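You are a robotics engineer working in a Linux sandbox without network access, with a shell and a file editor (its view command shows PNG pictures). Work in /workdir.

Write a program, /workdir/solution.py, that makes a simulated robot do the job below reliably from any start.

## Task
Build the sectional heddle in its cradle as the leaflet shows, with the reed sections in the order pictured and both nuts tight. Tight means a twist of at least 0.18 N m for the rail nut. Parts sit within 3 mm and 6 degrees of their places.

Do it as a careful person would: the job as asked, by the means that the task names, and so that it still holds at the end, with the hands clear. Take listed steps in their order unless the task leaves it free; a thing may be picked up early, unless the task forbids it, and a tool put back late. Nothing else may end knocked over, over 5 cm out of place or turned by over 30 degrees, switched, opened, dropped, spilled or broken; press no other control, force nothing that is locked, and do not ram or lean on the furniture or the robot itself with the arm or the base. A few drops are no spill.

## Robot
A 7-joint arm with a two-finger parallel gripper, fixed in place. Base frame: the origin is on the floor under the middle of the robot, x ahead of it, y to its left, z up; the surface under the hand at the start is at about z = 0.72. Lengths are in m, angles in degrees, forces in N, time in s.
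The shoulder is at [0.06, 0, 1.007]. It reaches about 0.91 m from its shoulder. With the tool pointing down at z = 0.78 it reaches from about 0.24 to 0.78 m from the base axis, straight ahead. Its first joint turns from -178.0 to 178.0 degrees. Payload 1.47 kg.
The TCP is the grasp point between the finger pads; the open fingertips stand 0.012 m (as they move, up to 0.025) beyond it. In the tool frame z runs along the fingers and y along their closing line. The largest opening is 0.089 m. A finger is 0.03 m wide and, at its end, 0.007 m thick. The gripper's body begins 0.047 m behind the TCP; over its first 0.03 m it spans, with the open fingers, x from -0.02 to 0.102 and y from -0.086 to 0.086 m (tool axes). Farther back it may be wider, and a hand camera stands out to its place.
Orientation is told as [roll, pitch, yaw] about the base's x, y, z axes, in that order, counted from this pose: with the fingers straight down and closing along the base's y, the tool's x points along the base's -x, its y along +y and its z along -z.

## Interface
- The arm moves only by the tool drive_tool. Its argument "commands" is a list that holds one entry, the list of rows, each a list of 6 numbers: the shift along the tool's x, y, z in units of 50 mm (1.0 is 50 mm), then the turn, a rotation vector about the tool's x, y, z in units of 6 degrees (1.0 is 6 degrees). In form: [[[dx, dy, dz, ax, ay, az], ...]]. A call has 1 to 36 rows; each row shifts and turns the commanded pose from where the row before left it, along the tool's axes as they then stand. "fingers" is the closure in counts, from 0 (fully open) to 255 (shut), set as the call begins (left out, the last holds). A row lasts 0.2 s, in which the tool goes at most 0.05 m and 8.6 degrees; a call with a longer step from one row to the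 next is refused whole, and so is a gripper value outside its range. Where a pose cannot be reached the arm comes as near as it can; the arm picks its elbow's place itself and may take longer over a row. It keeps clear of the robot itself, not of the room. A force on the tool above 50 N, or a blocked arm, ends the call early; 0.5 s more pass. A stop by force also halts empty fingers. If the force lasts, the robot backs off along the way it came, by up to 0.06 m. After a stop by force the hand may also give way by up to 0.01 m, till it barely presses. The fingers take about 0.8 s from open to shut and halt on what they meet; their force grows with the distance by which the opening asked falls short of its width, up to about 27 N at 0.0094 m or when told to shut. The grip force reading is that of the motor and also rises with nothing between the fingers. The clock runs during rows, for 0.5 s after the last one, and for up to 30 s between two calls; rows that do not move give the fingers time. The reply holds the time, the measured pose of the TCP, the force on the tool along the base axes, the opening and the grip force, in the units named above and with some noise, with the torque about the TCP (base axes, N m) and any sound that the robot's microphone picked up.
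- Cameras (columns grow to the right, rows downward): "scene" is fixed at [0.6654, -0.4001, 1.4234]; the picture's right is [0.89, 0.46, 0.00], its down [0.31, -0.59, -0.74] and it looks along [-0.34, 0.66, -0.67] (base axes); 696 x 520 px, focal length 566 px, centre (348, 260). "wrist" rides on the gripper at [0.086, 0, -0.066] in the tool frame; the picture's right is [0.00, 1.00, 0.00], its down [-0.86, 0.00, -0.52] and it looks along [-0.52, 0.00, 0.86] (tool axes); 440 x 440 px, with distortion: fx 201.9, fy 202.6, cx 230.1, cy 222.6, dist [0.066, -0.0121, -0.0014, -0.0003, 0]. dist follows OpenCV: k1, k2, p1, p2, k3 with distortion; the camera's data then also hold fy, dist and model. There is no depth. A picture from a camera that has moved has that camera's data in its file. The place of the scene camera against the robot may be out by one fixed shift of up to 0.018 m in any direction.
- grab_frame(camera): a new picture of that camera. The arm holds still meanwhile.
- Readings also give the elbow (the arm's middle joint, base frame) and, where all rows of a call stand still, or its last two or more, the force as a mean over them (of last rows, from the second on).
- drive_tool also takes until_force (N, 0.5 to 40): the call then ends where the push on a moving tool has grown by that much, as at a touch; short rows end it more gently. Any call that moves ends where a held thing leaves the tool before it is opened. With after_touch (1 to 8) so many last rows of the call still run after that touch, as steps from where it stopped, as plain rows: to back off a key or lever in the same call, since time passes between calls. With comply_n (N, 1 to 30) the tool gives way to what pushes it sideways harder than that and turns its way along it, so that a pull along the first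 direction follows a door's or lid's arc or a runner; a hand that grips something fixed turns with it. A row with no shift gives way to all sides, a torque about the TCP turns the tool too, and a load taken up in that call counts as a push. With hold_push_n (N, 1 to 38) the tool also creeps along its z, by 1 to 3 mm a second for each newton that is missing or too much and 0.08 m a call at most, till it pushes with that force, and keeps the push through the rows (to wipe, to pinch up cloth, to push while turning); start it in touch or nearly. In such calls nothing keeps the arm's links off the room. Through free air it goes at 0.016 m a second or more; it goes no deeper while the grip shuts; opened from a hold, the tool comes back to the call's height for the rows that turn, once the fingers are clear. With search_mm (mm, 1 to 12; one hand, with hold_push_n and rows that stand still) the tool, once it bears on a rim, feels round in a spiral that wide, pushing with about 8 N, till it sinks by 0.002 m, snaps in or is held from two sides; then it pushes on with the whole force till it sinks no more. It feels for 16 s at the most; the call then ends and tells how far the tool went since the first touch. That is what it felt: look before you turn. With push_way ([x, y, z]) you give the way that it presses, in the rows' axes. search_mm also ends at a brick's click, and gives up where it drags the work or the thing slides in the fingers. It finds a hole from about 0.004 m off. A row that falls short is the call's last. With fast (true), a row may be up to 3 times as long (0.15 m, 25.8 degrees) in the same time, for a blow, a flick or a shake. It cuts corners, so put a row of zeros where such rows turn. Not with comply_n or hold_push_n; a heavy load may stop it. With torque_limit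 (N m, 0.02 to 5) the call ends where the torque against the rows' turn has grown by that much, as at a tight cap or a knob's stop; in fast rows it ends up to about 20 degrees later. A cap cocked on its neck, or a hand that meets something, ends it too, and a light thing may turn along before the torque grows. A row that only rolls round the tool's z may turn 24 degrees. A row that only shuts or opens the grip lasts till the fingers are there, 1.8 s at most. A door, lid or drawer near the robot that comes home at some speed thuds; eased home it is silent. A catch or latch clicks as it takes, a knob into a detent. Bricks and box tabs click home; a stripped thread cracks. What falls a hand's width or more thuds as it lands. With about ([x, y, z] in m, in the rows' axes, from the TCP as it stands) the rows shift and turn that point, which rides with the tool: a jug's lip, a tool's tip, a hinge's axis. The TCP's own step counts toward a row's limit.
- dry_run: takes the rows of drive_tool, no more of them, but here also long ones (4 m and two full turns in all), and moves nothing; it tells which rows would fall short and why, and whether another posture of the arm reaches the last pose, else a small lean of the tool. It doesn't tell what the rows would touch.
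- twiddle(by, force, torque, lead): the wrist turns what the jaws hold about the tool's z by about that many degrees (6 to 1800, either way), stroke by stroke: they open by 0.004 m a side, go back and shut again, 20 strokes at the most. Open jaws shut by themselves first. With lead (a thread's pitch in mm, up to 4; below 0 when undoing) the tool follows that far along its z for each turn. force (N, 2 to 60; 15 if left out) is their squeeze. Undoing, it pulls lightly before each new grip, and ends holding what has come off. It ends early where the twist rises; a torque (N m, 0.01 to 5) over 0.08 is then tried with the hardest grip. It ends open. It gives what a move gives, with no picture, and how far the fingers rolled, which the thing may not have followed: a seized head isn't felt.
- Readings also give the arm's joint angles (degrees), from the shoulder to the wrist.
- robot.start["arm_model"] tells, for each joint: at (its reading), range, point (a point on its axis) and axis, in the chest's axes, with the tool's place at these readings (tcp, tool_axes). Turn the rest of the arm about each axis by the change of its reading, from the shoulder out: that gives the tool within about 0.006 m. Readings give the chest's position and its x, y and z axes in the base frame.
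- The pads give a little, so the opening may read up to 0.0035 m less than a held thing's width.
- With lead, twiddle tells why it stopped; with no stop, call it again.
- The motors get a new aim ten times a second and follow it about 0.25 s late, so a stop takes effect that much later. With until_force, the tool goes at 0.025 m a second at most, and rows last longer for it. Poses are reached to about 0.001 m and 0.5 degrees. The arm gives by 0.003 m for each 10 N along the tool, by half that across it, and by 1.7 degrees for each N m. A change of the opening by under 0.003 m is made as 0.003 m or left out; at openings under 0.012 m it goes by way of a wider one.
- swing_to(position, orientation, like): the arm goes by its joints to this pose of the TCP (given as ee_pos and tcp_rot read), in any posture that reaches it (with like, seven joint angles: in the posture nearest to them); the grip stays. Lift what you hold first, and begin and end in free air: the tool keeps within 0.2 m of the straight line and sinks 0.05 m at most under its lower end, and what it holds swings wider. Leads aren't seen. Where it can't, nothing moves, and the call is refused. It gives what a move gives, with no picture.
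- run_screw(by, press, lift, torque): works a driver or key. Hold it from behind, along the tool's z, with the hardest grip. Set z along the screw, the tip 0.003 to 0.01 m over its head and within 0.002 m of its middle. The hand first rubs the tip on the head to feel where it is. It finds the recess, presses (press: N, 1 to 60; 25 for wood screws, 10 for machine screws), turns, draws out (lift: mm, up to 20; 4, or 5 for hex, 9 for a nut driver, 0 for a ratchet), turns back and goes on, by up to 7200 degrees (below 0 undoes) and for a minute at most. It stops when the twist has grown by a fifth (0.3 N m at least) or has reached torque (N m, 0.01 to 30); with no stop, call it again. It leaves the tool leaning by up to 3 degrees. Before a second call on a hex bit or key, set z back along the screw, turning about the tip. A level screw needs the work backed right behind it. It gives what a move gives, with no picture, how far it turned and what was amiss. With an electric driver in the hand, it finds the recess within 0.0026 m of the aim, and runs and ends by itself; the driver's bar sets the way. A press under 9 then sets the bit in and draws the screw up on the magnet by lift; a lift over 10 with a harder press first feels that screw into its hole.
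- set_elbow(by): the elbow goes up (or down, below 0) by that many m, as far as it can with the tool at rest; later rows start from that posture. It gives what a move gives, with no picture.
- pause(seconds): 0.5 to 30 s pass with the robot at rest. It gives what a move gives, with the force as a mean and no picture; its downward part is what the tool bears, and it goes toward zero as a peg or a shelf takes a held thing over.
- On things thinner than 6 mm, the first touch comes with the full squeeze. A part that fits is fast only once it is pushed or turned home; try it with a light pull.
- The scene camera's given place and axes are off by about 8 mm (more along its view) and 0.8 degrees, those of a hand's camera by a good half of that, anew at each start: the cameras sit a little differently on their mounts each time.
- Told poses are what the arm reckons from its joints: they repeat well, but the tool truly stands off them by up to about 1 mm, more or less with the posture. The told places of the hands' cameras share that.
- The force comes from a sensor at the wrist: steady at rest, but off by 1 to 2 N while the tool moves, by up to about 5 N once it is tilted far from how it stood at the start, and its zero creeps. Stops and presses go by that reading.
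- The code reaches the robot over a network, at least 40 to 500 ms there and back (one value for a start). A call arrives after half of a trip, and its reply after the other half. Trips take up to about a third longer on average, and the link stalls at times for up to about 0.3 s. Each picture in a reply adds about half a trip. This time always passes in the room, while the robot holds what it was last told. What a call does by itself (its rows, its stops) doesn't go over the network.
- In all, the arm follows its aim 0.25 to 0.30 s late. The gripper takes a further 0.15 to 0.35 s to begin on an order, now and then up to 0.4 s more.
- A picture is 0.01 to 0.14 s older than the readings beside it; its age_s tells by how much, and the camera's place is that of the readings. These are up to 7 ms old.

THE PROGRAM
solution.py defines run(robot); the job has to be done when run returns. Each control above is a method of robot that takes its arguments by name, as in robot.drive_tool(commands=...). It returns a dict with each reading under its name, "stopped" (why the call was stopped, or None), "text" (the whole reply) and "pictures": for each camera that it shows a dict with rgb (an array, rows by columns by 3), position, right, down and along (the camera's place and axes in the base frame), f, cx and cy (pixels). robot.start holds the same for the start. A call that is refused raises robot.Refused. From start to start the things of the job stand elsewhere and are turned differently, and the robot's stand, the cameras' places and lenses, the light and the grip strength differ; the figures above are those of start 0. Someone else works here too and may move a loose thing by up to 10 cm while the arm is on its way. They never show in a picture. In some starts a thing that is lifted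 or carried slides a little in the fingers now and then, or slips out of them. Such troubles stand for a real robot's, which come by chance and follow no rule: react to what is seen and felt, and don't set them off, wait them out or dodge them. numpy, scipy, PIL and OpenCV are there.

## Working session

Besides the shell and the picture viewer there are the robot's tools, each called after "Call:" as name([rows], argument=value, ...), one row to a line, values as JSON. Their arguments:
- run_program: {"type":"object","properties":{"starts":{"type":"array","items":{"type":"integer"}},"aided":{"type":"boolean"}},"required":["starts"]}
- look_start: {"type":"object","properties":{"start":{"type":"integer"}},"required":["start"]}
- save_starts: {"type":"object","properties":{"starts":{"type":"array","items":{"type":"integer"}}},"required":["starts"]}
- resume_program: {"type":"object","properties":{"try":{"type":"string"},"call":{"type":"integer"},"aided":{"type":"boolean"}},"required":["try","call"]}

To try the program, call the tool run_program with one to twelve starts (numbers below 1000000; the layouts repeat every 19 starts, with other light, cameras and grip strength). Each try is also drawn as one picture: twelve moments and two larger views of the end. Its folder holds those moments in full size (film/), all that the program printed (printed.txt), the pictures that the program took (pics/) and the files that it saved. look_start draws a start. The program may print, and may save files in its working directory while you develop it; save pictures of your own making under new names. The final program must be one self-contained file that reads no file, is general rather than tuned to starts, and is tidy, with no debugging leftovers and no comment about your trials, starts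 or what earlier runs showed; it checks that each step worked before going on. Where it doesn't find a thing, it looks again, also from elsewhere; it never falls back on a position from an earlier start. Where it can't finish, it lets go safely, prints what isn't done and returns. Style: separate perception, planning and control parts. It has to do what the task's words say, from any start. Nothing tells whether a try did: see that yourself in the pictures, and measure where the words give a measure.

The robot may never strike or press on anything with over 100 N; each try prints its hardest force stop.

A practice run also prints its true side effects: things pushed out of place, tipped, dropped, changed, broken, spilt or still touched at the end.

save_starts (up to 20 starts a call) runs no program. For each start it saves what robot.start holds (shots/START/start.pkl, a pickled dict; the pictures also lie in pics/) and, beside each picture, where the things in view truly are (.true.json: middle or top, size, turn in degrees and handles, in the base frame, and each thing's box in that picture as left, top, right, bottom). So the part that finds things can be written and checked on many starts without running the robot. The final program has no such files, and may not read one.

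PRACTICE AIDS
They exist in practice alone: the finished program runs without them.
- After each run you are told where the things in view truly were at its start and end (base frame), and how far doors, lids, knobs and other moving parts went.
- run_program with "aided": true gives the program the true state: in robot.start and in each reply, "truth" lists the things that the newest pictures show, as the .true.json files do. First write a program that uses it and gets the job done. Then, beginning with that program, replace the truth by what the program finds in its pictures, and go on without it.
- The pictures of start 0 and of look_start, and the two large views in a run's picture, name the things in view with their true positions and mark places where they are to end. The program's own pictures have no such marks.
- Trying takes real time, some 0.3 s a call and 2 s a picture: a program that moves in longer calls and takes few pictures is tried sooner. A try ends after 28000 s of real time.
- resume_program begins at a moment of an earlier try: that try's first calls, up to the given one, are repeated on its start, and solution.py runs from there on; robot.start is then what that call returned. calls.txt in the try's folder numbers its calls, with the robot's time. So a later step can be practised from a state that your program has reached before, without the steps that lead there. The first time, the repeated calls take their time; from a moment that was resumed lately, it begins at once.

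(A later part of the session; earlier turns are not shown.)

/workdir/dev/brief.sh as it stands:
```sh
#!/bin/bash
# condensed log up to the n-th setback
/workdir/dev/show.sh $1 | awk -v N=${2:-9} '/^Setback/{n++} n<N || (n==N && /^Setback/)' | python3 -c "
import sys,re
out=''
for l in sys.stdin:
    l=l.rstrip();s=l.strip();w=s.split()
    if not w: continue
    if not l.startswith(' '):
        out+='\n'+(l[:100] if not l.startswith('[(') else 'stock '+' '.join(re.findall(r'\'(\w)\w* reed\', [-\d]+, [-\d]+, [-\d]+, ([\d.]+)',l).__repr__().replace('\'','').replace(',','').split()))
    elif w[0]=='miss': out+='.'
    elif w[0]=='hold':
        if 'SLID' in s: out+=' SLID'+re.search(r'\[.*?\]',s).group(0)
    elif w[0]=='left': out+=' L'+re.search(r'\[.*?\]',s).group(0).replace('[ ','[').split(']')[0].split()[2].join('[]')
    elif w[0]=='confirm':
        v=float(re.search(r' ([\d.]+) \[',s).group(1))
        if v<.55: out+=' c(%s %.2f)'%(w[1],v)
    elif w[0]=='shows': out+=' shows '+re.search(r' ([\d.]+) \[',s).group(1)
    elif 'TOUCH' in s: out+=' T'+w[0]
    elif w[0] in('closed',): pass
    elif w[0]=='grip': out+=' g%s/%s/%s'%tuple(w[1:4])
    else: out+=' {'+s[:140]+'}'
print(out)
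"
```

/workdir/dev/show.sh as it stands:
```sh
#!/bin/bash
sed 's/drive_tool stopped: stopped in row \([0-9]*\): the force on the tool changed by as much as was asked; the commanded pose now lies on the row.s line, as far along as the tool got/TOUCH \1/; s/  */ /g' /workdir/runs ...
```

Call:
run_program(starts=[20,22,25,27,29,30,32,33,34,35])

```text
start 20: the program ran to its end; ended at 797 s after 490 calls; force stops 0; side effects: none; picture: runs/015_start20/film.png
truly, at the start (base frame, m): studded rail middle [0.429, 0.56, 0.789], turned -39.0 degrees; blue reed section middle [0.205, 0.679, 0.775], turned -45.0 degrees; white reed section middle [0.633, 0.357, 0.775], turned -45.0 degrees; yellow reed section middle [0.099, 0.573, 0.775], turned -45.0 degrees; yellow reed section middle [0.527, 0.251, 0.775], turned -45.0 degrees; white reed section middle [0.258, 0.732, 0.775], turned -45.0 degrees; blue reed section middle [0.474, 0.198, 0.775], turned -45.0 degrees; end post middle [0.141, 0.764, 0.759], turned -45.0 degrees; end post middle [0.665, 0.241, 0.759], turned -45.0 degrees; grooved rail middle [0.324, 0.368, 0.731], turned 118.0 degrees; rail nut middle [0.055, 0.694, 0.726], turned -110.0 degrees; rail nut middle [0.589, 0.099, 0.726], turned -149.0 degrees; red reed section middle [0.152, 0.626, 0.775], turned -45.0 degrees; heddle cradle middle [0.382, 0.481, 0.73], turned -45.0 degrees; sectional heddle leaflet middle [0.554, 0.653, 0.853], turned -45.0 degrees
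truly, at the end (base frame, m): studded rail middle [0.381, 0.481, 0.797], turned -45.0 degrees; blue reed section middle [0.3, 0.562, 0.791], turned -45.0 degrees; white reed section middle [0.43, 0.432, 0.791], turned -45.0 degrees; yellow reed section middle [0.365, 0.497, 0.791], turned -45.0 degrees; yellow reed section middle [0.398, 0.465, 0.791], turned -45.0 degrees; white reed section middle [0.333, 0.53, 0.791], turned -45.0 degrees; blue reed section middle [0.462, 0.4, 0.791], turned -45.0 degrees; end post middle [0.272, 0.589, 0.793], turned -15.0 degrees; end post middle [0.491, 0.372, 0.793], turned -45.0 degrees; grooved rail middle [0.381, 0.481, 0.843], turned 135.0 degrees; rail nut middle [0.183, 0.565, 0.726], turned -154.0 degrees; rail nut middle [0.589, 0.099, 0.726], turned -149.0 degrees; red reed section middle [0.151, 0.626, 0.775], turned -45.0 degrees; heddle cradle middle [0.382, 0.481, 0.73], turned -45.0 degrees; sectional heddle leaflet middle [0.554, 0.653, 0.853], turned -45.0 degrees
Setback: the part is not in the fingers. | Setback: the nut does not go in. | Setback: not found: grooved rail. | Not done: grooved rail, nut, nut
cpu 96.72534540599999 calls 491

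start 22: the program ran to its end; ended at 1174 s after 466 calls; force stops 0; side effects: none; picture: runs/015_start22/film.png
truly, at the start (base frame, m): studded rail middle [0.539, 0.079, 0.789], turned -87.0 degrees; blue reed section middle [0.475, 0.385, 0.775], turned -90.0 degrees; white reed section middle [0.55, -0.145, 0.775], turned -90.0 degrees; yellow reed section middle [0.325, 0.385, 0.775], turned -90.0 degrees; yellow reed section middle [0.4, -0.145, 0.775], turned -90.0 degrees; white reed section middle [0.55, 0.385, 0.775], turned -90.0 degrees; blue reed section middle [0.325, -0.145, 0.775], turned -90.0 degrees; end post middle [0.49, 0.49, 0.759], turned -90.0 degrees; end post middle [0.49, -0.25, 0.759], turned -90.0 degrees; grooved rail middle [0.36, 0.074, 0.731], turned -96.0 degrees; rail nut middle [0.579, 0.464, 0.726], turned -127.0 degrees; rail nut middle [0.389, -0.227, 0.726], turned 135.0 degrees; heddle cradle middle [0.46, 0.12, 0.73], turned -90.0 degrees; red reed section middle [0.4, 0.385, 0.775], turned -90.0 degrees; red reed section middle [0.475, -0.145, 0.775], turned -90.0 degrees; sectional heddle leaflet middle [0.704, 0.12, 0.853], turned -90.0 degrees
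truly, at the end (base frame, m): studded rail middle [0.46, 0.121, 0.797], turned -90.0 degrees; blue reed section middle [0.46, 0.236, 0.791], turned -90.0 degrees; white reed section middle [0.46, 0.052, 0.791], turned -90.0 degrees; yellow reed section middle [0.46, 0.144, 0.791], turned -90.0 degrees; yellow reed section middle [0.46, 0.098, 0.791], turned -90.0 degrees; white reed section middle [0.46, 0.19, 0.791], turned -90.0 degrees; blue reed section middle [0.459, 0.006, 0.791], turned -90.0 degrees; end post middle [0.459, 0.274, 0.793], turned -90.0 degrees; end post middle [0.459, -0.033, 0.793], turned -88.0 degrees; grooved rail middle [0.459, 0.12, 0.843], turned -90.0 degrees; rail nut middle [0.46, 0.275, 0.86], turned -91.0 degrees; rail nut middle [0.459, -0.033, 0.86], turned 121.0 degrees; red reed section middle [0.4, 0.385, 0.775], turned -90.0 degrees; heddle cradle middle [0.46, 0.12, 0.73], turned -90.0 degrees; sectional heddle leaflet middle [0.704, 0.12, 0.853], turned -90.0 degrees; red reed section middle [0.475, -0.145, 0.775], turned -90.0 degrees
Setback: the yellow reed does not go home. | Setback: the part is not in the fingers. | Fitted, but not borne out at the end: blue reed, yellow reed, white reed.
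cpu 66.705034273 calls 467

start 25: the program ran to its end; ended at 448 s after 228 calls; force stops 0; side effects: none; picture: runs/015_start25/film.png
truly, at the start (base frame, m): studded rail middle [0.529, 0.128, 0.789], turned -89.0 degrees; blue reed section middle [0.475, 0.385, 0.775], turned -90.0 degrees; white reed section middle [0.55, -0.145, 0.775], turned -90.0 degrees; yellow reed section middle [0.325, 0.385, 0.775], turned -90.0 degrees; yellow reed section middle [0.4, -0.145, 0.775], turned -90.0 degrees; white reed section middle [0.55, 0.385, 0.775], turned -90.0 degrees; blue reed section middle [0.325, -0.145, 0.775], turned -90.0 degrees; end post middle [0.49, 0.49, 0.759], turned -90.0 degrees; end post middle [0.49, -0.25, 0.759], turned -90.0 degrees; grooved rail middle [0.376, 0.152, 0.731], turned -90.0 degrees; rail nut middle [0.396, 0.447, 0.726], turned -88.0 degrees; rail nut middle [0.326, -0.227, 0.726], turned 24.0 degrees; red reed section middle [0.4, 0.385, 0.775], turned -90.0 degrees; heddle cradle middle [0.46, 0.12, 0.73], turned -90.0 degrees; sectional heddle leaflet middle [0.704, 0.12, 0.853], turned -90.0 degrees; red reed section middle [0.475, -0.145, 0.775], turned -90.0 degrees
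truly, at the end (base frame, m): studded rail middle [0.461, 0.121, 0.797], turned -90.0 degrees; blue reed section middle [0.475, 0.386, 0.775], turned -90.0 degrees; white reed section middle [0.46, 0.052, 0.791], turned -90.0 degrees; yellow reed section middle [0.461, 0.144, 0.791], turned -90.0 degrees; yellow reed section middle [0.461, 0.098, 0.791], turned -90.0 degrees; white reed section middle [0.502, 0.352, 0.74], turned 157.0 degrees; blue reed section middle [0.461, 0.005, 0.791], turned -90.0 degrees; end post middle [0.49, 0.49, 0.759], turned -90.0 degrees; end post middle [0.49, -0.25, 0.759], turned -90.0 degrees; grooved rail middle [0.376, 0.152, 0.731], turned -90.0 degrees; rail nut middle [0.396, 0.447, 0.726], turned -88.0 degrees; rail nut middle [0.326, -0.227, 0.726], turned 24.0 degrees; red reed section middle [0.4, 0.385, 0.775], turned -90.0 degrees; heddle cradle middle [0.46, 0.12, 0.73], turned -90.0 degrees; sectional heddle leaflet middle [0.704, 0.12, 0.853], turned -90.0 degrees
Setback: the part is not in the fingers. | Setback: no way was found to bring the white reed to its place. | Setback: no way was found to bring the white reed to its place. | Not done: white reed, blue reed, post, post, grooved rail, nut, nut
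cpu 46.386774453 calls 229

start 27: the program ran to its end; ended at 1046 s after 418 calls; force stops 0; side effects: none; picture: runs/015_start27/film.png
truly, at the start (base frame, m): studded rail middle [0.54, -0.086, 0.789], turned -87.0 degrees; blue reed section middle [0.475, 0.185, 0.775], turned -90.0 degrees; white reed section middle [0.55, -0.345, 0.775], turned -90.0 degrees; yellow reed section middle [0.325, 0.185, 0.775], turned -90.0 degrees; yellow reed section middle [0.4, -0.345, 0.775], turned -90.0 degrees; white reed section middle [0.55, 0.185, 0.775], turned -90.0 degrees; blue reed section middle [0.325, -0.345, 0.775], turned -90.0 degrees; end post middle [0.49, 0.29, 0.759], turned -90.0 degrees; end post middle [0.49, -0.45, 0.759], turned -90.0 degrees; grooved rail middle [0.31, -0.111, 0.731], turned -86.0 degrees; rail nut middle [0.34, 0.267, 0.726], turned -160.0 degrees; rail nut middle [0.486, -0.51, 0.726], turned -72.0 degrees; heddle cradle middle [0.46, -0.08, 0.73], turned -90.0 degrees; sectional heddle leaflet middle [0.704, -0.08, 0.853], turned -90.0 degrees; red reed section middle [0.475, -0.345, 0.775], turned -90.0 degrees; red reed section middle [0.4, 0.185, 0.775], turned -90.0 degrees
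truly, at the end (base frame, m): studded rail middle [0.46, -0.08, 0.797], turned -90.0 degrees; blue reed section middle [0.46, 0.035, 0.791], turned -90.0 degrees; white reed section middle [0.46, -0.149, 0.791], turned -90.0 degrees; yellow reed section middle [0.46, -0.057, 0.791], turned -90.0 degrees; yellow reed section middle [0.46, -0.103, 0.791], turned -90.0 degrees; white reed section middle [0.46, -0.011, 0.791], turned -90.0 degrees; blue reed section middle [0.46, -0.195, 0.791], turned -90.0 degrees; end post middle [0.459, 0.074, 0.793], turned -90.0 degrees; end post middle [0.46, -0.234, 0.793], turned -90.0 degrees; grooved rail middle [0.459, -0.08, 0.843], turned -90.0 degrees; rail nut middle [0.46, 0.074, 0.86], turned -174.0 degrees; rail nut middle [0.376, -0.202, 0.726], turned -87.0 degrees; red reed section middle [0.4, 0.185, 0.775], turned -90.0 degrees; heddle cradle middle [0.46, -0.08, 0.73], turned -90.0 degrees; sectional heddle leaflet middle [0.704, -0.08, 0.853], turned -90.0 degrees
Setback: no way was found to bring the nut to its place. | Setback: no way was found to bring the nut to its place. | Setback: no way was found to bring the nut to its place. | Not done: nut
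cpu 60.024332301 calls 419

start 29: the program ran to its end; ended at 1114 s after 425 calls; force stops 0; side effects: none; picture: runs/015_start29/film.png
truly, at the start (base frame, m): studded rail middle [0.42, 0.506, 0.789], turned -44.0 degrees; blue reed section middle [0.205, 0.608, 0.775], turned -45.0 degrees; white reed section middle [0.633, 0.287, 0.775], turned -45.0 degrees; yellow reed section middle [0.099, 0.502, 0.775], turned -45.0 degrees; yellow reed section middle [0.527, 0.181, 0.775], turned -45.0 degrees; white reed section middle [0.258, 0.661, 0.775], turned -45.0 degrees; blue reed section middle [0.474, 0.127, 0.775], turned -45.0 degrees; end post middle [0.141, 0.693, 0.759], turned -45.0 degrees; end post middle [0.665, 0.17, 0.759], turned -45.0 degrees; grooved rail middle [0.307, 0.36, 0.731], turned -40.0 degrees; rail nut middle [0.032, 0.586, 0.726], turned -126.0 degrees; rail nut middle [0.701, 0.151, 0.726], turned 42.0 degrees; red reed section middle [0.58, 0.234, 0.775], turned -45.0 degrees; heddle cradle middle [0.382, 0.41, 0.73], turned -45.0 degrees; sectional heddle leaflet middle [0.554, 0.583, 0.853], turned -45.0 degrees
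truly, at the end (base frame, m): studded rail middle [0.382, 0.41, 0.797], turned -45.0 degrees; blue reed section middle [0.301, 0.492, 0.791], turned -45.0 degrees; white reed section middle [0.43, 0.361, 0.791], turned -45.0 degrees; yellow reed section middle [0.366, 0.427, 0.791], turned -45.0 degrees; yellow reed section middle [0.398, 0.394, 0.791], turned -45.0 degrees; white reed section middle [0.333, 0.459, 0.791], turned -45.0 degrees; blue reed section middle [0.463, 0.329, 0.791], turned -45.0 degrees; end post middle [0.273, 0.52, 0.793], turned -48.0 degrees; end post middle [0.49, 0.301, 0.793], turned -45.0 degrees; grooved rail middle [0.382, 0.41, 0.843], turned -45.0 degrees; rail nut middle [0.273, 0.519, 0.86], turned -142.0 degrees; rail nut middle [0.49, 0.301, 0.86], turned 45.0 degrees; red reed section middle [0.152, 0.555, 0.775], turned -45.0 degrees; heddle cradle middle [0.382, 0.41, 0.73], turned -45.0 degrees; sectional heddle leaflet middle [0.554, 0.583, 0.853], turned -45.0 degrees; red reed section middle [0.58, 0.234, 0.775], turned -45.0 degrees
Setback: the white reed is not where it was. | The heddle is built and tight.
cpu 56.948196378 calls 426

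start 30: the program ran to its end; ended at 476 s after 246 calls; force stops 0; side effects: none; picture: runs/015_start30/film.png
truly, at the start (base frame, m): studded rail middle [0.321, 0.534, 0.789], turned -43.0 degrees; blue reed section middle [0.099, 0.644, 0.775], turned -45.0 degrees; white reed section middle [0.527, 0.322, 0.775], turned -45.0 degrees; yellow reed section middle [-0.007, 0.537, 0.775], turned -45.0 degrees; yellow reed section middle [0.421, 0.216, 0.775], turned -45.0 degrees; white reed section middle [0.152, 0.697, 0.775], turned -45.0 degrees; blue reed section middle [0.368, 0.163, 0.775], turned -45.0 degrees; end post middle [0.035, 0.728, 0.759], turned -45.0 degrees; end post middle [0.559, 0.205, 0.759], turned -45.0 degrees; grooved rail middle [0.213, 0.328, 0.731], turned -43.0 degrees; rail nut middle [0.026, 0.463, 0.726], turned -138.0 degrees; rail nut middle [0.508, 0.131, 0.726], turned -134.0 degrees; red reed section middle [0.474, 0.269, 0.775], turned -45.0 degrees; heddle cradle middle [0.276, 0.446, 0.73], turned -45.0 degrees; sectional heddle leaflet middle [0.44, 0.622, 0.853], turned -46.0 degrees
truly, at the end (base frame, m): studded rail middle [0.275, 0.446, 0.797], turned -45.0 degrees; blue reed section middle [0.357, 0.365, 0.791], turned -45.0 degrees; white reed section middle [0.324, 0.397, 0.791], turned -45.0 degrees; yellow reed section middle [0.259, 0.463, 0.791], turned -45.0 degrees; yellow reed section middle [0.291, 0.43, 0.791], turned -45.0 degrees; white reed section middle [0.226, 0.495, 0.791], turned -45.0 degrees; blue reed section middle [0.415, 0.292, 0.728], turned -40.0 degrees; end post middle [0.035, 0.728, 0.759], turned -45.0 degrees; end post middle [0.559, 0.205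, 0.759], turned -45.0 degrees; grooved rail middle [0.213, 0.328, 0.731], turned -43.0 degrees; rail nut middle [0.026, 0.463, 0.726], turned -138.0 degrees; rail nut middle [0.508, 0.131, 0.726], turned -134.0 degrees; red reed section middle [0.046, 0.59, 0.775], turned -45.0 degrees; heddle cradle middle [0.276, 0.446, 0.73], turned -45.0 degrees; sectional heddle leaflet middle [0.44, 0.622, 0.853], turned -46.0 degrees
Setback: the part is not in the fingers. | Setback: no way was found to bring the blue reed to its place. | Setback: no way was found to bring the blue reed to its place. | Not done: blue reed, post, post, grooved rail, nut, nut
cpu 74.812155797 calls 247

start 32: the program ran to its end; ended at 1411 s after 420 calls; force stops 0; side effects: none; picture: runs/015_start32/film.png
truly, at the start (base frame, m): studded rail middle [0.424, 0.521, 0.789], turned -46.0 degrees; blue reed section middle [0.205, 0.608, 0.775], turned -45.0 degrees; white reed section middle [0.633, 0.287, 0.775], turned -45.0 degrees; yellow reed section middle [0.099, 0.502, 0.775], turned -45.0 degrees; yellow reed section middle [0.527, 0.181, 0.775], turned -45.0 degrees; white reed section middle [0.258, 0.661, 0.775], turned -45.0 degrees; blue reed section middle [0.474, 0.127, 0.775], turned -45.0 degrees; end post middle [0.141, 0.693, 0.759], turned -45.0 degrees; end post middle [0.665, 0.17, 0.759], turned -45.0 degrees; grooved rail middle [0.299, 0.324, 0.731], turned -34.0 degrees; rail nut middle [0.162, 0.738, 0.726], turned -8.0 degrees; rail nut middle [0.583, 0.026, 0.726], turned -22.0 degrees; heddle cradle middle [0.382, 0.41, 0.73], turned -45.0 degrees; red reed section middle [0.58, 0.234, 0.775], turned -45.0 degrees; sectional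 heddle leaflet middle [0.554, 0.583, 0.853], turned -45.0 degrees; red reed section middle [0.152, 0.555, 0.775], turned -45.0 degrees
truly, at the end (base frame, m): studded rail middle [0.382, 0.41, 0.797], turned -45.0 degrees; blue reed section middle [0.301, 0.492, 0.791], turned -45.0 degrees; white reed section middle [0.431, 0.361, 0.791], turned -45.0 degrees; yellow reed section middle [0.366, 0.426, 0.791], turned -45.0 degrees; yellow reed section middle [0.398, 0.394, 0.791], turned -45.0 degrees; white reed section middle [0.333, 0.459, 0.791], turned -45.0 degrees; blue reed section middle [0.463, 0.328, 0.791], turned -45.0 degrees; end post middle [0.273, 0.52, 0.793], turned -45.0 degrees; end post middle [0.49, 0.301, 0.793], turned -45.0 degrees; grooved rail middle [0.382, 0.41, 0.843], turned -45.0 degrees; rail nut middle [0.273, 0.519, 0.86], turned -52.0 degrees; rail nut middle [0.583, 0.026, 0.726], turned -22.0 degrees; red reed section middle [0.152, 0.555, 0.775], turned -45.0 degrees; heddle cradle middle [0.382, 0.41, 0.73], turned -45.0 degrees; sectional heddle leaflet middle [0.554, 0.583, 0.853], turned -45.0 degrees; red reed section middle [0.58, 0.234, 0.775], turned -45.0 degrees
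Setback: the part is not in the fingers. | Setback: the nut does not get tight. | Setback: the nut does not get tight. | Not done: nut, nut
cpu 54.448841688 calls 421

start 33: the program ran to its end; ended at 1082 s after 362 calls; force stops 0; side effects: none; picture: runs/015_start33/film.png
truly, at the start (base frame, m): studded rail middle [0.45, 0.414, 0.789], turned -44.0 degrees; blue reed section middle [0.205, 0.537, 0.775], turned -45.0 degrees; white reed section middle [0.633, 0.216, 0.775], turned -45.0 degrees; yellow reed section middle [0.099, 0.431, 0.775], turned -45.0 degrees; yellow reed section middle [0.527, 0.11, 0.775], turned -45.0 degrees; white reed section middle [0.258, 0.591, 0.775], turned -45.0 degrees; blue reed section middle [0.474, 0.057, 0.775], turned -45.0 degrees; end post middle [0.141, 0.622, 0.759], turned -45.0 degrees; end post middle [0.665, 0.099, 0.759], turned -45.0 degrees; grooved rail middle [0.293, 0.277, 0.731], turned 141.0 degrees; rail nut middle [0.084, 0.594, 0.726], turned -88.0 degrees; rail nut middle [0.601, 0.077, 0.726], turned 149.0 degrees; red reed section middle [0.58, 0.163, 0.775], turned -45.0 degrees; heddle cradle middle [0.382, 0.34, 0.73], turned -45.0 degrees
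truly, at the end (base frame, m): studded rail middle [0.382, 0.339, 0.797], turned -45.0 degrees; blue reed section middle [0.301, 0.42, 0.791], turned -45.0 degrees; white reed section middle [0.431, 0.29, 0.791], turned -45.0 degrees; yellow reed section middle [0.366, 0.355, 0.791], turned -45.0 degrees; yellow reed section middle [0.398, 0.323, 0.791], turned -45.0 degrees; white reed section middle [0.333, 0.388, 0.791], turned -45.0 degrees; blue reed section middle [0.463, 0.258, 0.791], turned -45.0 degrees; end post middle [0.274, 0.448, 0.793], turned -44.0 degrees; end post middle [0.49, 0.23, 0.793], turned -46.0 degrees; grooved rail middle [0.383, 0.339, 0.843], turned 135.0 degrees; rail nut middle [0.273, 0.448, 0.86], turned -99.0 degrees; rail nut middle [0.491, 0.23, 0.86], turned 127.0 degrees; red reed section middle [0.152, 0.484, 0.775], turned -45.0 degrees; heddle cradle middle [0.382, 0.339, 0.73], turned -45.0 degrees; sectional heddle leaflet middle [0.554, 0.512, 0.853], turned -45.0 degrees; red reed section middle [0.58, 0.163, 0.775], turned -45.0 degrees
The heddle is built and tight.
cpu 43.549510841 calls 363

start 34: the program ran to its end; ended at 694 s after 322 calls; force stops 0; side effects: none; picture: runs/015_start34/film.png
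truly, at the start (base frame, m): studded rail middle [0.5, 0.461, 0.789], turned -44.0 degrees; blue reed section middle [0.24, 0.643, 0.775], turned -45.0 degrees; white reed section middle [0.668, 0.322, 0.775], turned -45.0 degrees; yellow reed section middle [0.134, 0.537, 0.775], turned -45.0 degrees; yellow reed section middle [0.562, 0.216, 0.775], turned -45.0 degrees; white reed section middle [0.293, 0.697, 0.775], turned -45.0 degrees; blue reed section middle [0.509, 0.163, 0.775], turned -45.0 degrees; end post middle [0.177, 0.728, 0.759], turned -45.0 degrees; end post middle [0.7, 0.205, 0.759], turned -45.0 degrees; grooved rail middle [0.362, 0.377, 0.731], turned 135.0 degrees; rail nut middle [0.105, 0.664, 0.726], turned -77.0 degrees; rail nut middle [0.636, 0.055, 0.726], turned 115.0 degrees; red reed section middle [0.615, 0.269, 0.775], turned -45.0 degrees; heddle cradle middle [0.417, 0.445, 0.73], turned -45.0 degrees
truly, at the end (base frame, m): studded rail middle [0.418, 0.445, 0.797], turned -45.0 degrees; blue reed section middle [0.336, 0.527, 0.791], turned -45.0 degrees; white reed section middle [0.466, 0.396, 0.791], turned -45.0 degrees; yellow reed section middle [0.402, 0.461, 0.791], turned -45.0 degrees; yellow reed section middle [0.434, 0.429, 0.791], turned -45.0 degrees; white reed section middle [0.369, 0.494, 0.791], turned -45.0 degrees; blue reed section middle [0.499, 0.364, 0.791], turned -45.0 degrees; end post middle [0.309, 0.554, 0.793], turned -29.0 degrees; end post middle [0.526, 0.335, 0.793], turned -45.0 degrees; grooved rail middle [0.419, 0.445, 0.843], turned 135.0 degrees; rail nut middle [0.105, 0.664, 0.726], turned -77.0 degrees; rail nut middle [0.636, 0.055, 0.726], turned 115.0 degrees; red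 reed section middle [0.187, 0.59, 0.775], turned -45.0 degrees; heddle cradle middle [0.417, 0.445, 0.73], turned -45.0 degrees; sectional heddle leaflet middle [0.59, 0.618, 0.853], turned -45.0 degrees
Setback: no way was found to bring the nut to its place. | Setback: no way was found to bring the nut to its place. | Setback: no way was found to bring the nut to its place. | Not done: nut, nut
cpu 78.569409693 calls 323

start 35: the program ran to its end; ended at 1782 s after 437 calls; force stops 0; side effects: none; picture: runs/015_start35/film.png
truly, at the start (base frame, m): studded rail middle [0.542, 0.447, 0.789], turned -46.0 degrees; blue reed section middle [0.276, 0.608, 0.775], turned -45.0 degrees; white reed section middle [0.703, 0.287, 0.775], turned -45.0 degrees; yellow reed section middle [0.17, 0.502, 0.775], turned -45.0 degrees; yellow reed section middle [0.597, 0.181, 0.775], turned -45.0 degrees; white reed section middle [0.329, 0.661, 0.775], turned -45.0 degrees; blue reed section middle [0.544, 0.127, 0.775], turned -45.0 degrees; end post middle [0.212, 0.693, 0.759], turned -45.0 degrees; end post middle [0.735, 0.17, 0.759], turned -45.0 degrees; grooved rail middle [0.402, 0.303, 0.731], turned 128.0 degrees; rail nut middle [0.287, 0.737, 0.726], turned 24.0 degrees; rail nut middle [0.642, 0.056, 0.726], turned -114.0 degrees; red reed section middle [0.223, 0.555, 0.775], turned -45.0 degrees; heddle cradle middle [0.452, 0.41, 0.73], turned -45.0 degrees
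truly, at the end (base frame, m): studded rail middle [0.453, 0.41, 0.797], turned -45.0 degrees; blue reed section middle [0.371, 0.492, 0.791], turned -45.0 degrees; white reed section middle [0.501, 0.362, 0.791], turned -45.0 degrees; yellow reed section middle [0.436, 0.427, 0.791], turned -45.0 degrees; yellow reed section middle [0.469, 0.394, 0.791], turned -45.0 degrees; white reed section middle [0.404, 0.459, 0.791], turned -45.0 degrees; blue reed section middle [0.534, 0.329, 0.791], turned -45.0 degrees; end post middle [0.344, 0.519, 0.793], turned -45.0 degrees; end post middle [0.561, 0.301, 0.793], turned -45.0 degrees; grooved rail middle [0.453, 0.41, 0.843], turned 135.0 degrees; rail nut middle [0.344, 0.519, 0.86], turned 35.0 degrees; rail nut middle [0.642, 0.056, 0.726], turned -114.0 degrees; red reed section middle [0.223, 0.555, 0.775], turned -45.0 degrees; heddle cradle middle [0.452, 0.41, 0.73], turned -45.0 degrees; sectional heddle leaflet middle [0.625, 0.583, 0.853], turned -45.0 degrees; red reed section middle [0.65, 0.234, 0.775], turned -45.0 degrees
Setback: the nut does not get tight. | Setback: the nut does not get tight. | Setback: the nut does not get tight. | Not done: nut, nut
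cpu 54.494827468 calls 438
```

```bash
cd /workdir; for s in 20 32 35; do echo "=== $s"; dev/brief.sh 015_start$s 3 | grep -v '^stock\|^leaflet\|^survey' | sed 's/ c(studded 0.00)//g' | cut -c1-1500; done
```

```text
=== 20
 {elbow [65.8, 21.3, -39.9, 105.4, -1.1, 53.6, 73.6] [0.15, 0.1169, 1.265] [0.5665, 0.2409, 0.92]} {elbow [47.7, 17.8, -19.1, 105.1, -11.0, 54.5, 80.4] [0.1652, 0.0899, 1.2711] [0.5662, 0.2408, 0.9205] 40.5}
studded rail 57.6 29 g6/0/0.0. L[5.27] T[45] L[0.52] shows 0.9
blue reed 106.2 50 g-179/180/0.0.... L[7.36] T[72] L[-0.19] shows 0.68
white reed 151.2 77 g-179/180/0.0.... L[7.33] T[99] L[0.08] shows 0.65
yellow reed 192.2 104 g-179/180/0.0... L[6.93] T[124] L[0.46] shows 0.89
yellow reed 231.4 129 g180/180/0.0 {elbow [57.2, 29.1, 34.2, 98.6, -18.4, 58.0, -36.6] [0.1329, 0.1681, 1.242] [0.0993, 0.5727, 0.8762]} {elbow [69.3, 26.2, 19.6, 99.0, -9.7, 56.6, -42.2] [0.1049, 0.1688, 1.2482] [0.0984, 0.573, 0.8767] 238.6}... L[7.02] T[150] L[0.64] shows 0.84
white reed 272.6 155 g180/180/26.0 SLID[ 0. -2.25 1.5 ]... L[6.74] L[-1.67] shows 0.79
blue reed 312.0 180 g180/180/0.0.. L[7.14] T[198] L[-0.26] shows 0.81
post 350.5 203 g150/-180/14.0.. L[105.21] T[221] L[0.13] shows 0.64
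post 390.7 226 g-180/180/8.0.. L[105.07] T[244] L[0.89] shows 0.82
grooved rail 434.5 249 g163/180/0.0. L[26.96] T[265] L[-0.49] shows 0.85
nut 468.5 270 g-180/180/0.0 {[279] drive_tool stopped: stopped in row 8: the held thing left the tool; the commanded pose is now the measured one F=[-0.4, 0.3, 0.2]}
Setback: the part is not in the fingers.
280 {elbow [54.6, 33.2, 33.6, 88.4, -7.3, 54.2, -48.9] [0.15, 0.1771, 1.2281] [0.1229, 0.6371, 0.9201]} {elbow [61.9, 30.8, 23.8, 89.0, 0.3, 53.3, -53.4] [0.132, 0.179, 1.234] [0.1228, 0.6373, 0.9191] 494.6}
relocating 307 [-0.36 -0.09] g-180/180/0.0 {elbow [60.7, 49.2, 40.1, 75.8, -31.4, 66.3, -31.7] [0.1519, 0.2329, 1.1681] [0.0908, 0.6464, 0.8439]} {elbow [70.0, 44.6, 24.9, 76.7, -18.6, 62.9, -38.1] [0.121, 0.233, 1.1821] [0.0906, 0.6464, 0.8439] 556.3} T[320] shows 0.57
nut 580.6 325 g165/180/0.0.. T[341] L[17.07]. T[345] L[17.16]... T[353] L[16.99].. T[359] L[17.08].. T[365] L[16.96]..... T[377] L[16.94]...... T[391] L[17.06] c(grooved 0.31). c(grooved 0.32). T[397] L[17.04] c(grooved 0.31). c(grooved 0.33). c(grooved 0.31). c(grooved 0.31). c(grooved 0.31). c(grooved 0.32). T[411] L[17.] c(grooved 0.31). c(grooved 0.27). c(grooved 0.29). c(grooved 0.30). c(grooved 0.28). T[423] L[17.2] c(grooved 0.29). c(grooved 0.31). c(grooved 0.31). T[431] L[17.05] c(grooved 0.32). c(grooved 0.27). c(grooved 0.33). c(grooved 0.33). T[441] L[17.1] c(grooved 0.32). c(grooved 0.31). c(grooved 0.32). T[449] L[16.83] c(grooved 0.33). c(grooved 0.32). c(grooved 0.32). T[457] L[17.23]
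Setback: the nut does not go in.
460 {[461] drive_tool stopped: stopped in row 12: the held thing left the tool; the commanded pose is now the measured one F=[0.4, 0.5, 0.4]} {elbow [60.6, 41.2, 32.5, 75.3, -10.3, 59.0, -45.9] [0.1469, 0.2111, 1.198] [0.1059, 0.6773, 0.9222]} {elbow [66.6, 39.0, 23.3, 75.5, -2.8, 58.4, -49.8] [0.129, 0.2119, 1.204] [0.1057, 0.6773, 0.9224] 718.0} c(grooved 0.14)
Setback: not found: grooved rail.
=== 32
 {elbow [56.7, 12.2, -34.6, 114.6, -9.2, 50.0, 73.0] [0.142, 0.071, 1.2839] [0.5602, 0.1736, 0.921]} {elbow [56.7, 12.2, -34.6, 114.6, -9.2, 50.0, 73.0] [0.142, 0.071, 1.2839] [0.5602, 0.1736, 0.921] 39.6}
relocating 29 [-0.39 -0.09] g105/-180/8.0 T[41] shows 0.77
studded rail 102.3 46 g179/180/0.0. L[5.04] T[62] L[0.07] shows 0.9
blue reed 132.2 67 g-180/180/0.0.... L[7.52] T[89] L[-0.47] shows 0.66
white reed 171.5 94 g180/180/0.0... L[7.09] T[114] L[0.24] shows 0.77
yellow reed 208.4 119 g-179/180/0.0... L[7.26] T[139] L[-0.52] shows 0.65
yellow reed 246.4 144 g179/180/0.0 {elbow [45.8, 16.6, 42.0, 116.7, -13.6, 51.7, -39.4] [0.119, 0.111, 1.277] [0.1, 0.5023, 0.8762]} {elbow [45.8, 16.6, 42.0, 116.7, -13.6, 51.7, -39.4] [0.119, 0.111, 1.277] [0.1, 0.5023, 0.8762] 253.1}........ L[6.66] T[175] L[0.01] shows 0.7
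white reed 293.1 180 g180/180/0.0.. L[6.77] T[198] L[-0.11] shows 0.85
blue reed 328.1 203 g180/180/0.0 {elbow [52.8, 39.4, 32.9, 82.9, -22.9, 64.4, -45.3] [0.17, 0.1931, 1.2049] [0.2046, 0.6075, 0.8745]} {elbow [59.9, 37.0, 22.8, 83.3, -15.6, 62.8, -49.4] [0.1501, 0.1958, 1.212] [0.2041, 0.6077, 0.8748] 334.1}... L[7.66] T[224] L[-0.62] shows 0.64
post 367.2 229 g180/180/0.0.. L[105.32] T[247] L[-0.64] shows 0.88
post 405.5 252 g-180/180/8.0. L[105.14] T[268] L[0.03] shows 0.8
grooved rail 443.4 273 g-169/180/0.0 {elbow [29.7, 7.6, 31.9, 141.5, -7.1, 33.1, -78.3] [0.1181, 0.0651, 1.292] [0.2481, 0.3579, 0.795]} {elbow [29.7, 7.6, 31.9, 141.5, -7.1, 33.1, -78.3] [0.1181, 0.0651, 1.292] [0.2482, 0.3579, 0.795] 450.8}. L[27.7] T[290] L[-0.28] shows 0.89
nut 477.6 295 g180/-180/0.0 {elbow [68.4, 45.8, 30.4, 86.0, -26.3, 55.5, -28.7] [0.1239, 0.2341, 1.1789] [0.0461, 0.6253, 0.7949]} {elbow [72.1, 44.3, 25.2, 86.3, -21.6, 54.3, -31.3] [0.112, 0.234, 1.184] [0.0462, 0.6254, 0.7951] 484.8}
Setback: the part is not in the fingers.
302 {elbow [48.5, 18.1, 34.3, 108.7, 2.8, 47.7, -56.2] [0.1249, 0.119, 1.272] [0.1222, 0.5635, 0.9203]} {elbow [48.5, 18.1, 34.3, 108.7, 2.8, 47.7, -56.2] [0.1249, 0.119, 1.272] [0.1223, 0.5636, 0.9203] 500.5} {elbow [45.2, 21.5, 32.8, 102.6, -13.6, 59.6, 128.2] [0.1439, 0.126, 1.263] [0.2133, 0.5304, 0.909]} {elbow [45.2, 21.5, 32.8, 102.6, -13.6, 59.6, 128.2] [0.1439, 0.125, 1.263] [0.2133, 0.5304, 0.9091] 541.3} {elbow [32.3, 15.8, 47.7, 109.4, -13.3, 60.7, 40.5] [0.135, 0.0942, 1.2791] [0.1849, 0.5015, 0.9294]} {elbow [32.3, 15.8, 47.7, 109.4, -13.3, 60.7, 40.5] [0.135, 0.0942, 1.2791] [0.1849, 0.5015, 0.9294] 547.2} c(red 0.54) c(nut 0.03)
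nut 547.2 331 g90/0/0.0 {elbow [61.7, 53.6, 34.4, 73.9, -30.9, 61.7, 54.6] [0.1579, 0.244, 1.1458] [0.1278, 0.6542, 0.7952]} {elbow [72.9, 49.3, 16.5, 74.8, -14.4, 58.0, 46.6] [0.121, 0.248, 1.1599] [0.1264, 0.6543, 0.7953] 559.8}. T[346] L[5.93] T[348] L[5.52] {twiddle 950.0 6 [-0.02, -0.04, -0.01]} {nut at [-1.1 -1.1 2.57 0.1 0.03 -0. ] [ -0.51 -2.04 6.01 -3.21 1.34 -140.31]} {twiddle 890.0 6 [0.06, -0.04, -0.01]} {nut at [-1.53 -0.35 -0.36 -0. -0.06 -0. ] [ -0.73 -1.29 1.83 -0.48 -0.37 -130.9 ]} {[356] twiddle stopped: it turns too hard, or the strokes slip, at about 0.21 N m F=[-0.1, -0.5, 0.1]} {twiddle 388.0 5 [0.09, -0.03, -0.01]} {nut at [-0.77 -0.46 0.75 0.01 -0.02 0. ] [-1.11 -0.66 -0.13 -0.01 -0.18 8.93]} {[359] twiddle stopped: it turns too hard, or the strokes slip, at about 0.24 N m F=[-0.3, -0.4, 0.1]} {twiddle 143.0 4 [0.06, -0.05, -0.01]} {nut at [ 0.08 -2. -1.88 0.13 0.06 0. ] [-0.87 -0.95 1.99 -0.01 -0.14 34.08]} {twiddle 589.0 10 [0.12, 0.0, -0.02]} {nut at [-0.13 -0.44 0.89 0.02 -0.02 -0. ] [ -0.4 0.09 -2.34 -0.35 -0.04 -14.58]} {[365] twiddle stopped: it turns too hard, or the strokes slip, at about 0.20 N m F=[0.4, -0.9, -0.3]} {twiddle 303.0 7 [0.14, 0.04, -0.02]} {nut at [-0.37 -0.25 1.27 0.03 -0.02 0. ] [-0.82 -0.14 1.89 -0.44 -0.02 16.24]}
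Setback: the nut does not get tight.
368 {elbow [43.9, 30.0, 46.1, 98.1, -12.3, 51.2, -43.6] [0.1621, 0.1511, 1.2432] [0.1034, 0.6064, 0.9212]} {elbow [79.3, 22.4, 3.5, 98.2, 13.5, 51.3, -60.1] [0.0871, 0.158, 1.2581] [0.1033, 0.6062, 0.9214] 925.6} {elbow [54.2, 8.2, -31.0, 118.3, -12.9, 50.2, 76.5] [0.1321, 0.054, 1.2909] [0.5424, 0.1685, 0.9222]} {elbow [54.2, 8.2, -31.0, 118.3, -12.9, 50.2, 76.5] [0.1321, 0.054, 1.2909] [0.5424, 0.1685, 0.9222] 954.8}
Setback: the nut does not get tight.
=== 35
 {elbow [58.5, 39.3, -48.2, 86.0, 17.2, 59.5, 56.0] [0.2041, 0.161, 1.212] [0.6606, 0.2032, 0.9203]} {elbow [48.8, 34.1, -33.9, 86.4, 5.4, 58.1, 62.8] [0.2141, 0.1321, 1.2252] [0.6605, 0.2034, 0.9203] 39.4}
relocating 29 [-0.39 -0.09] g120/180/14.0 T[41] shows 0.82
studded rail 102.3 46 g179/180/0.0.. L[5.16] T[64] L[0.24] shows 0.95
blue reed 134.8 69 g-179/180/0.0.... L[7.06] T[91] L[0.06] shows 0.69
white reed 175.6 96 g180/180/0.0... L[7.12] T[116] L[0.11] shows 0.72
yellow reed 212.7 121 g-180/180/0.0.. L[7.18] T[139] L[0.17] shows 0.76
yellow reed 249.4 144 g180/180/0.0 {elbow [44.1, 17.2, 35.7, 114.7, -12.4, 51.6, -48.3] [0.1301, 0.111, 1.2738] [0.1701, 0.5025, 0.8761]} {elbow [44.1, 17.2, 35.7, 114.7, -12.4, 51.6, -48.3] [0.1301, 0.111, 1.2738] [0.1701, 0.5025, 0.8762] 256.1}....... L[6.94] T[173] L[0.7] shows 0.71
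white reed 295.4 178 g-180/180/0.0.. L[7.47] T[196] L[-0.11] shows 0.74
blue reed 331.0 201 g180/180/0.0.. L[6.93] T[219] L[-0.58] shows 0.72
post 368.4 224 g180/180/8.0. L[104.94] T[240] L[0.19] shows 0.7
post 406.3 245 g-180/180/0.0. L[104.8] T[261] L[0.42] shows 0.7
grooved rail 444.6 266 g173/180/0.0...... L[27.52] T[292] L[0.71] shows 0.96
nut 485.8 297 g180/180/0.0 {elbow [62.0, 46.5, 30.6, 84.9, -26.0, 56.0, -35.5] [0.1511, 0.2279, 1.1761] [0.1167, 0.6258, 0.795]} {elbow [66.3, 44.8, 24.5, 85.2, -20.6, 54.7, -38.5] [0.1371, 0.2291, 1.1809] [0.1167, 0.6258, 0.7951] 493.0}. T[312] L[6.1] T[314] L[5.97] {twiddle 1160.0 7 [0.0, 0.06, 0.0]} {nut at [-1.07 0.72 1.46 -0.05 -0.02 -0. ] [ -1.08 -0.03 0.07 -3.1 -0.7 159.14]} {twiddle 900.0 6 [-0.02, 0.02, 0.01]} {nut at [-0.24 0.79 -1.18 -0.02 0. 0. ] [ 0.03 0.13 0.26 0.89 0.14 166.71]} {twiddle 409.0 8 [-0.02, 0.05, 0.01]} {nut at [-0.16 -0.31 0.72 0.05 -0.02 -0. ] [ -0.42 -0.68 1.47 0.02 -0.07 -52.29]} {[325] twiddle stopped: it turns too hard, or the strokes slip, at about 0.22 N m F=[0.0, 0.1, 0.1]} {twiddle 313.0 7 [-0.03, 0.01, 0.0]} {nut at [ 0.12 -1.14 -0.3 0.13 0.01 0. ] [ -0.04 -0.6 1.88 0.3 0.16 -23.61]} {[328] twiddle stopped: it turns too hard, or the strokes slip, at about 0.24 N m F=[0.1, 0.1, 0.1]} {twiddle 163.0 4 [-0.01, 0.02, 0.0]} {nut at [-0.04 -1.34 -0.53 0.15 0.01 0. ] [ -0.2 -0.15 0.69 0.16 0.16 -25.24]} {[331] twiddle stopped: it turns too hard, or the strokes slip, at about 0.21 N m F=[0.0, 0.0, 0.2]} {twiddle 153.0 4 [-0.01, 0.01, 0.0]} {nut at [-0.16 -1.09 -0.21 0.13 -0.02 -0. ] [ 0.05 -0.45 0.3 0.19 0.38 -37.08]}
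Setback: the nut does not get tight.
334 {elbow [33.8, 24.4, 44.3, 103.8, -4.6, 51.0, -57.9] [0.1691, 0.1169, 1.2581] [0.1925, 0.5639, 0.9203]} {elbow [44.2, 21.2, 32.0, 103.8, 2.8, 50.9, -62.9] [0.1472, 0.1229, 1.264] [0.1926, 0.5639, 0.9203] 849.5}
Setback: the nut does not get tight.
385 {elbow [39.6, 32.1, 44.2, 94.2, -11.3, 53.7, -51.4] [0.1811, 0.1482, 1.2351] [0.1751, 0.6059, 0.9206]} {elbow [68.4, 25.2, 8.1, 94.1, 11.8, 53.8, -65.8] [0.116, 0.163, 1.2501] [0.1754, 0.6064, 0.921] 1310.8} {elbow [55.2, 23.4, -39.0, 103.0, 1.5, 51.9, 63.3] [0.175, 0.108, 1.26] [0.6144, 0.167, 0.9195]} {elbow [44.9, 20.8, -26.9, 103.0, -5.3, 52.0, 67.8] [0.1819, 0.088, 1.2638] [0.6144, 0.1671, 0.9198] 1341.0}
Setback: the nut does not get tight.
```

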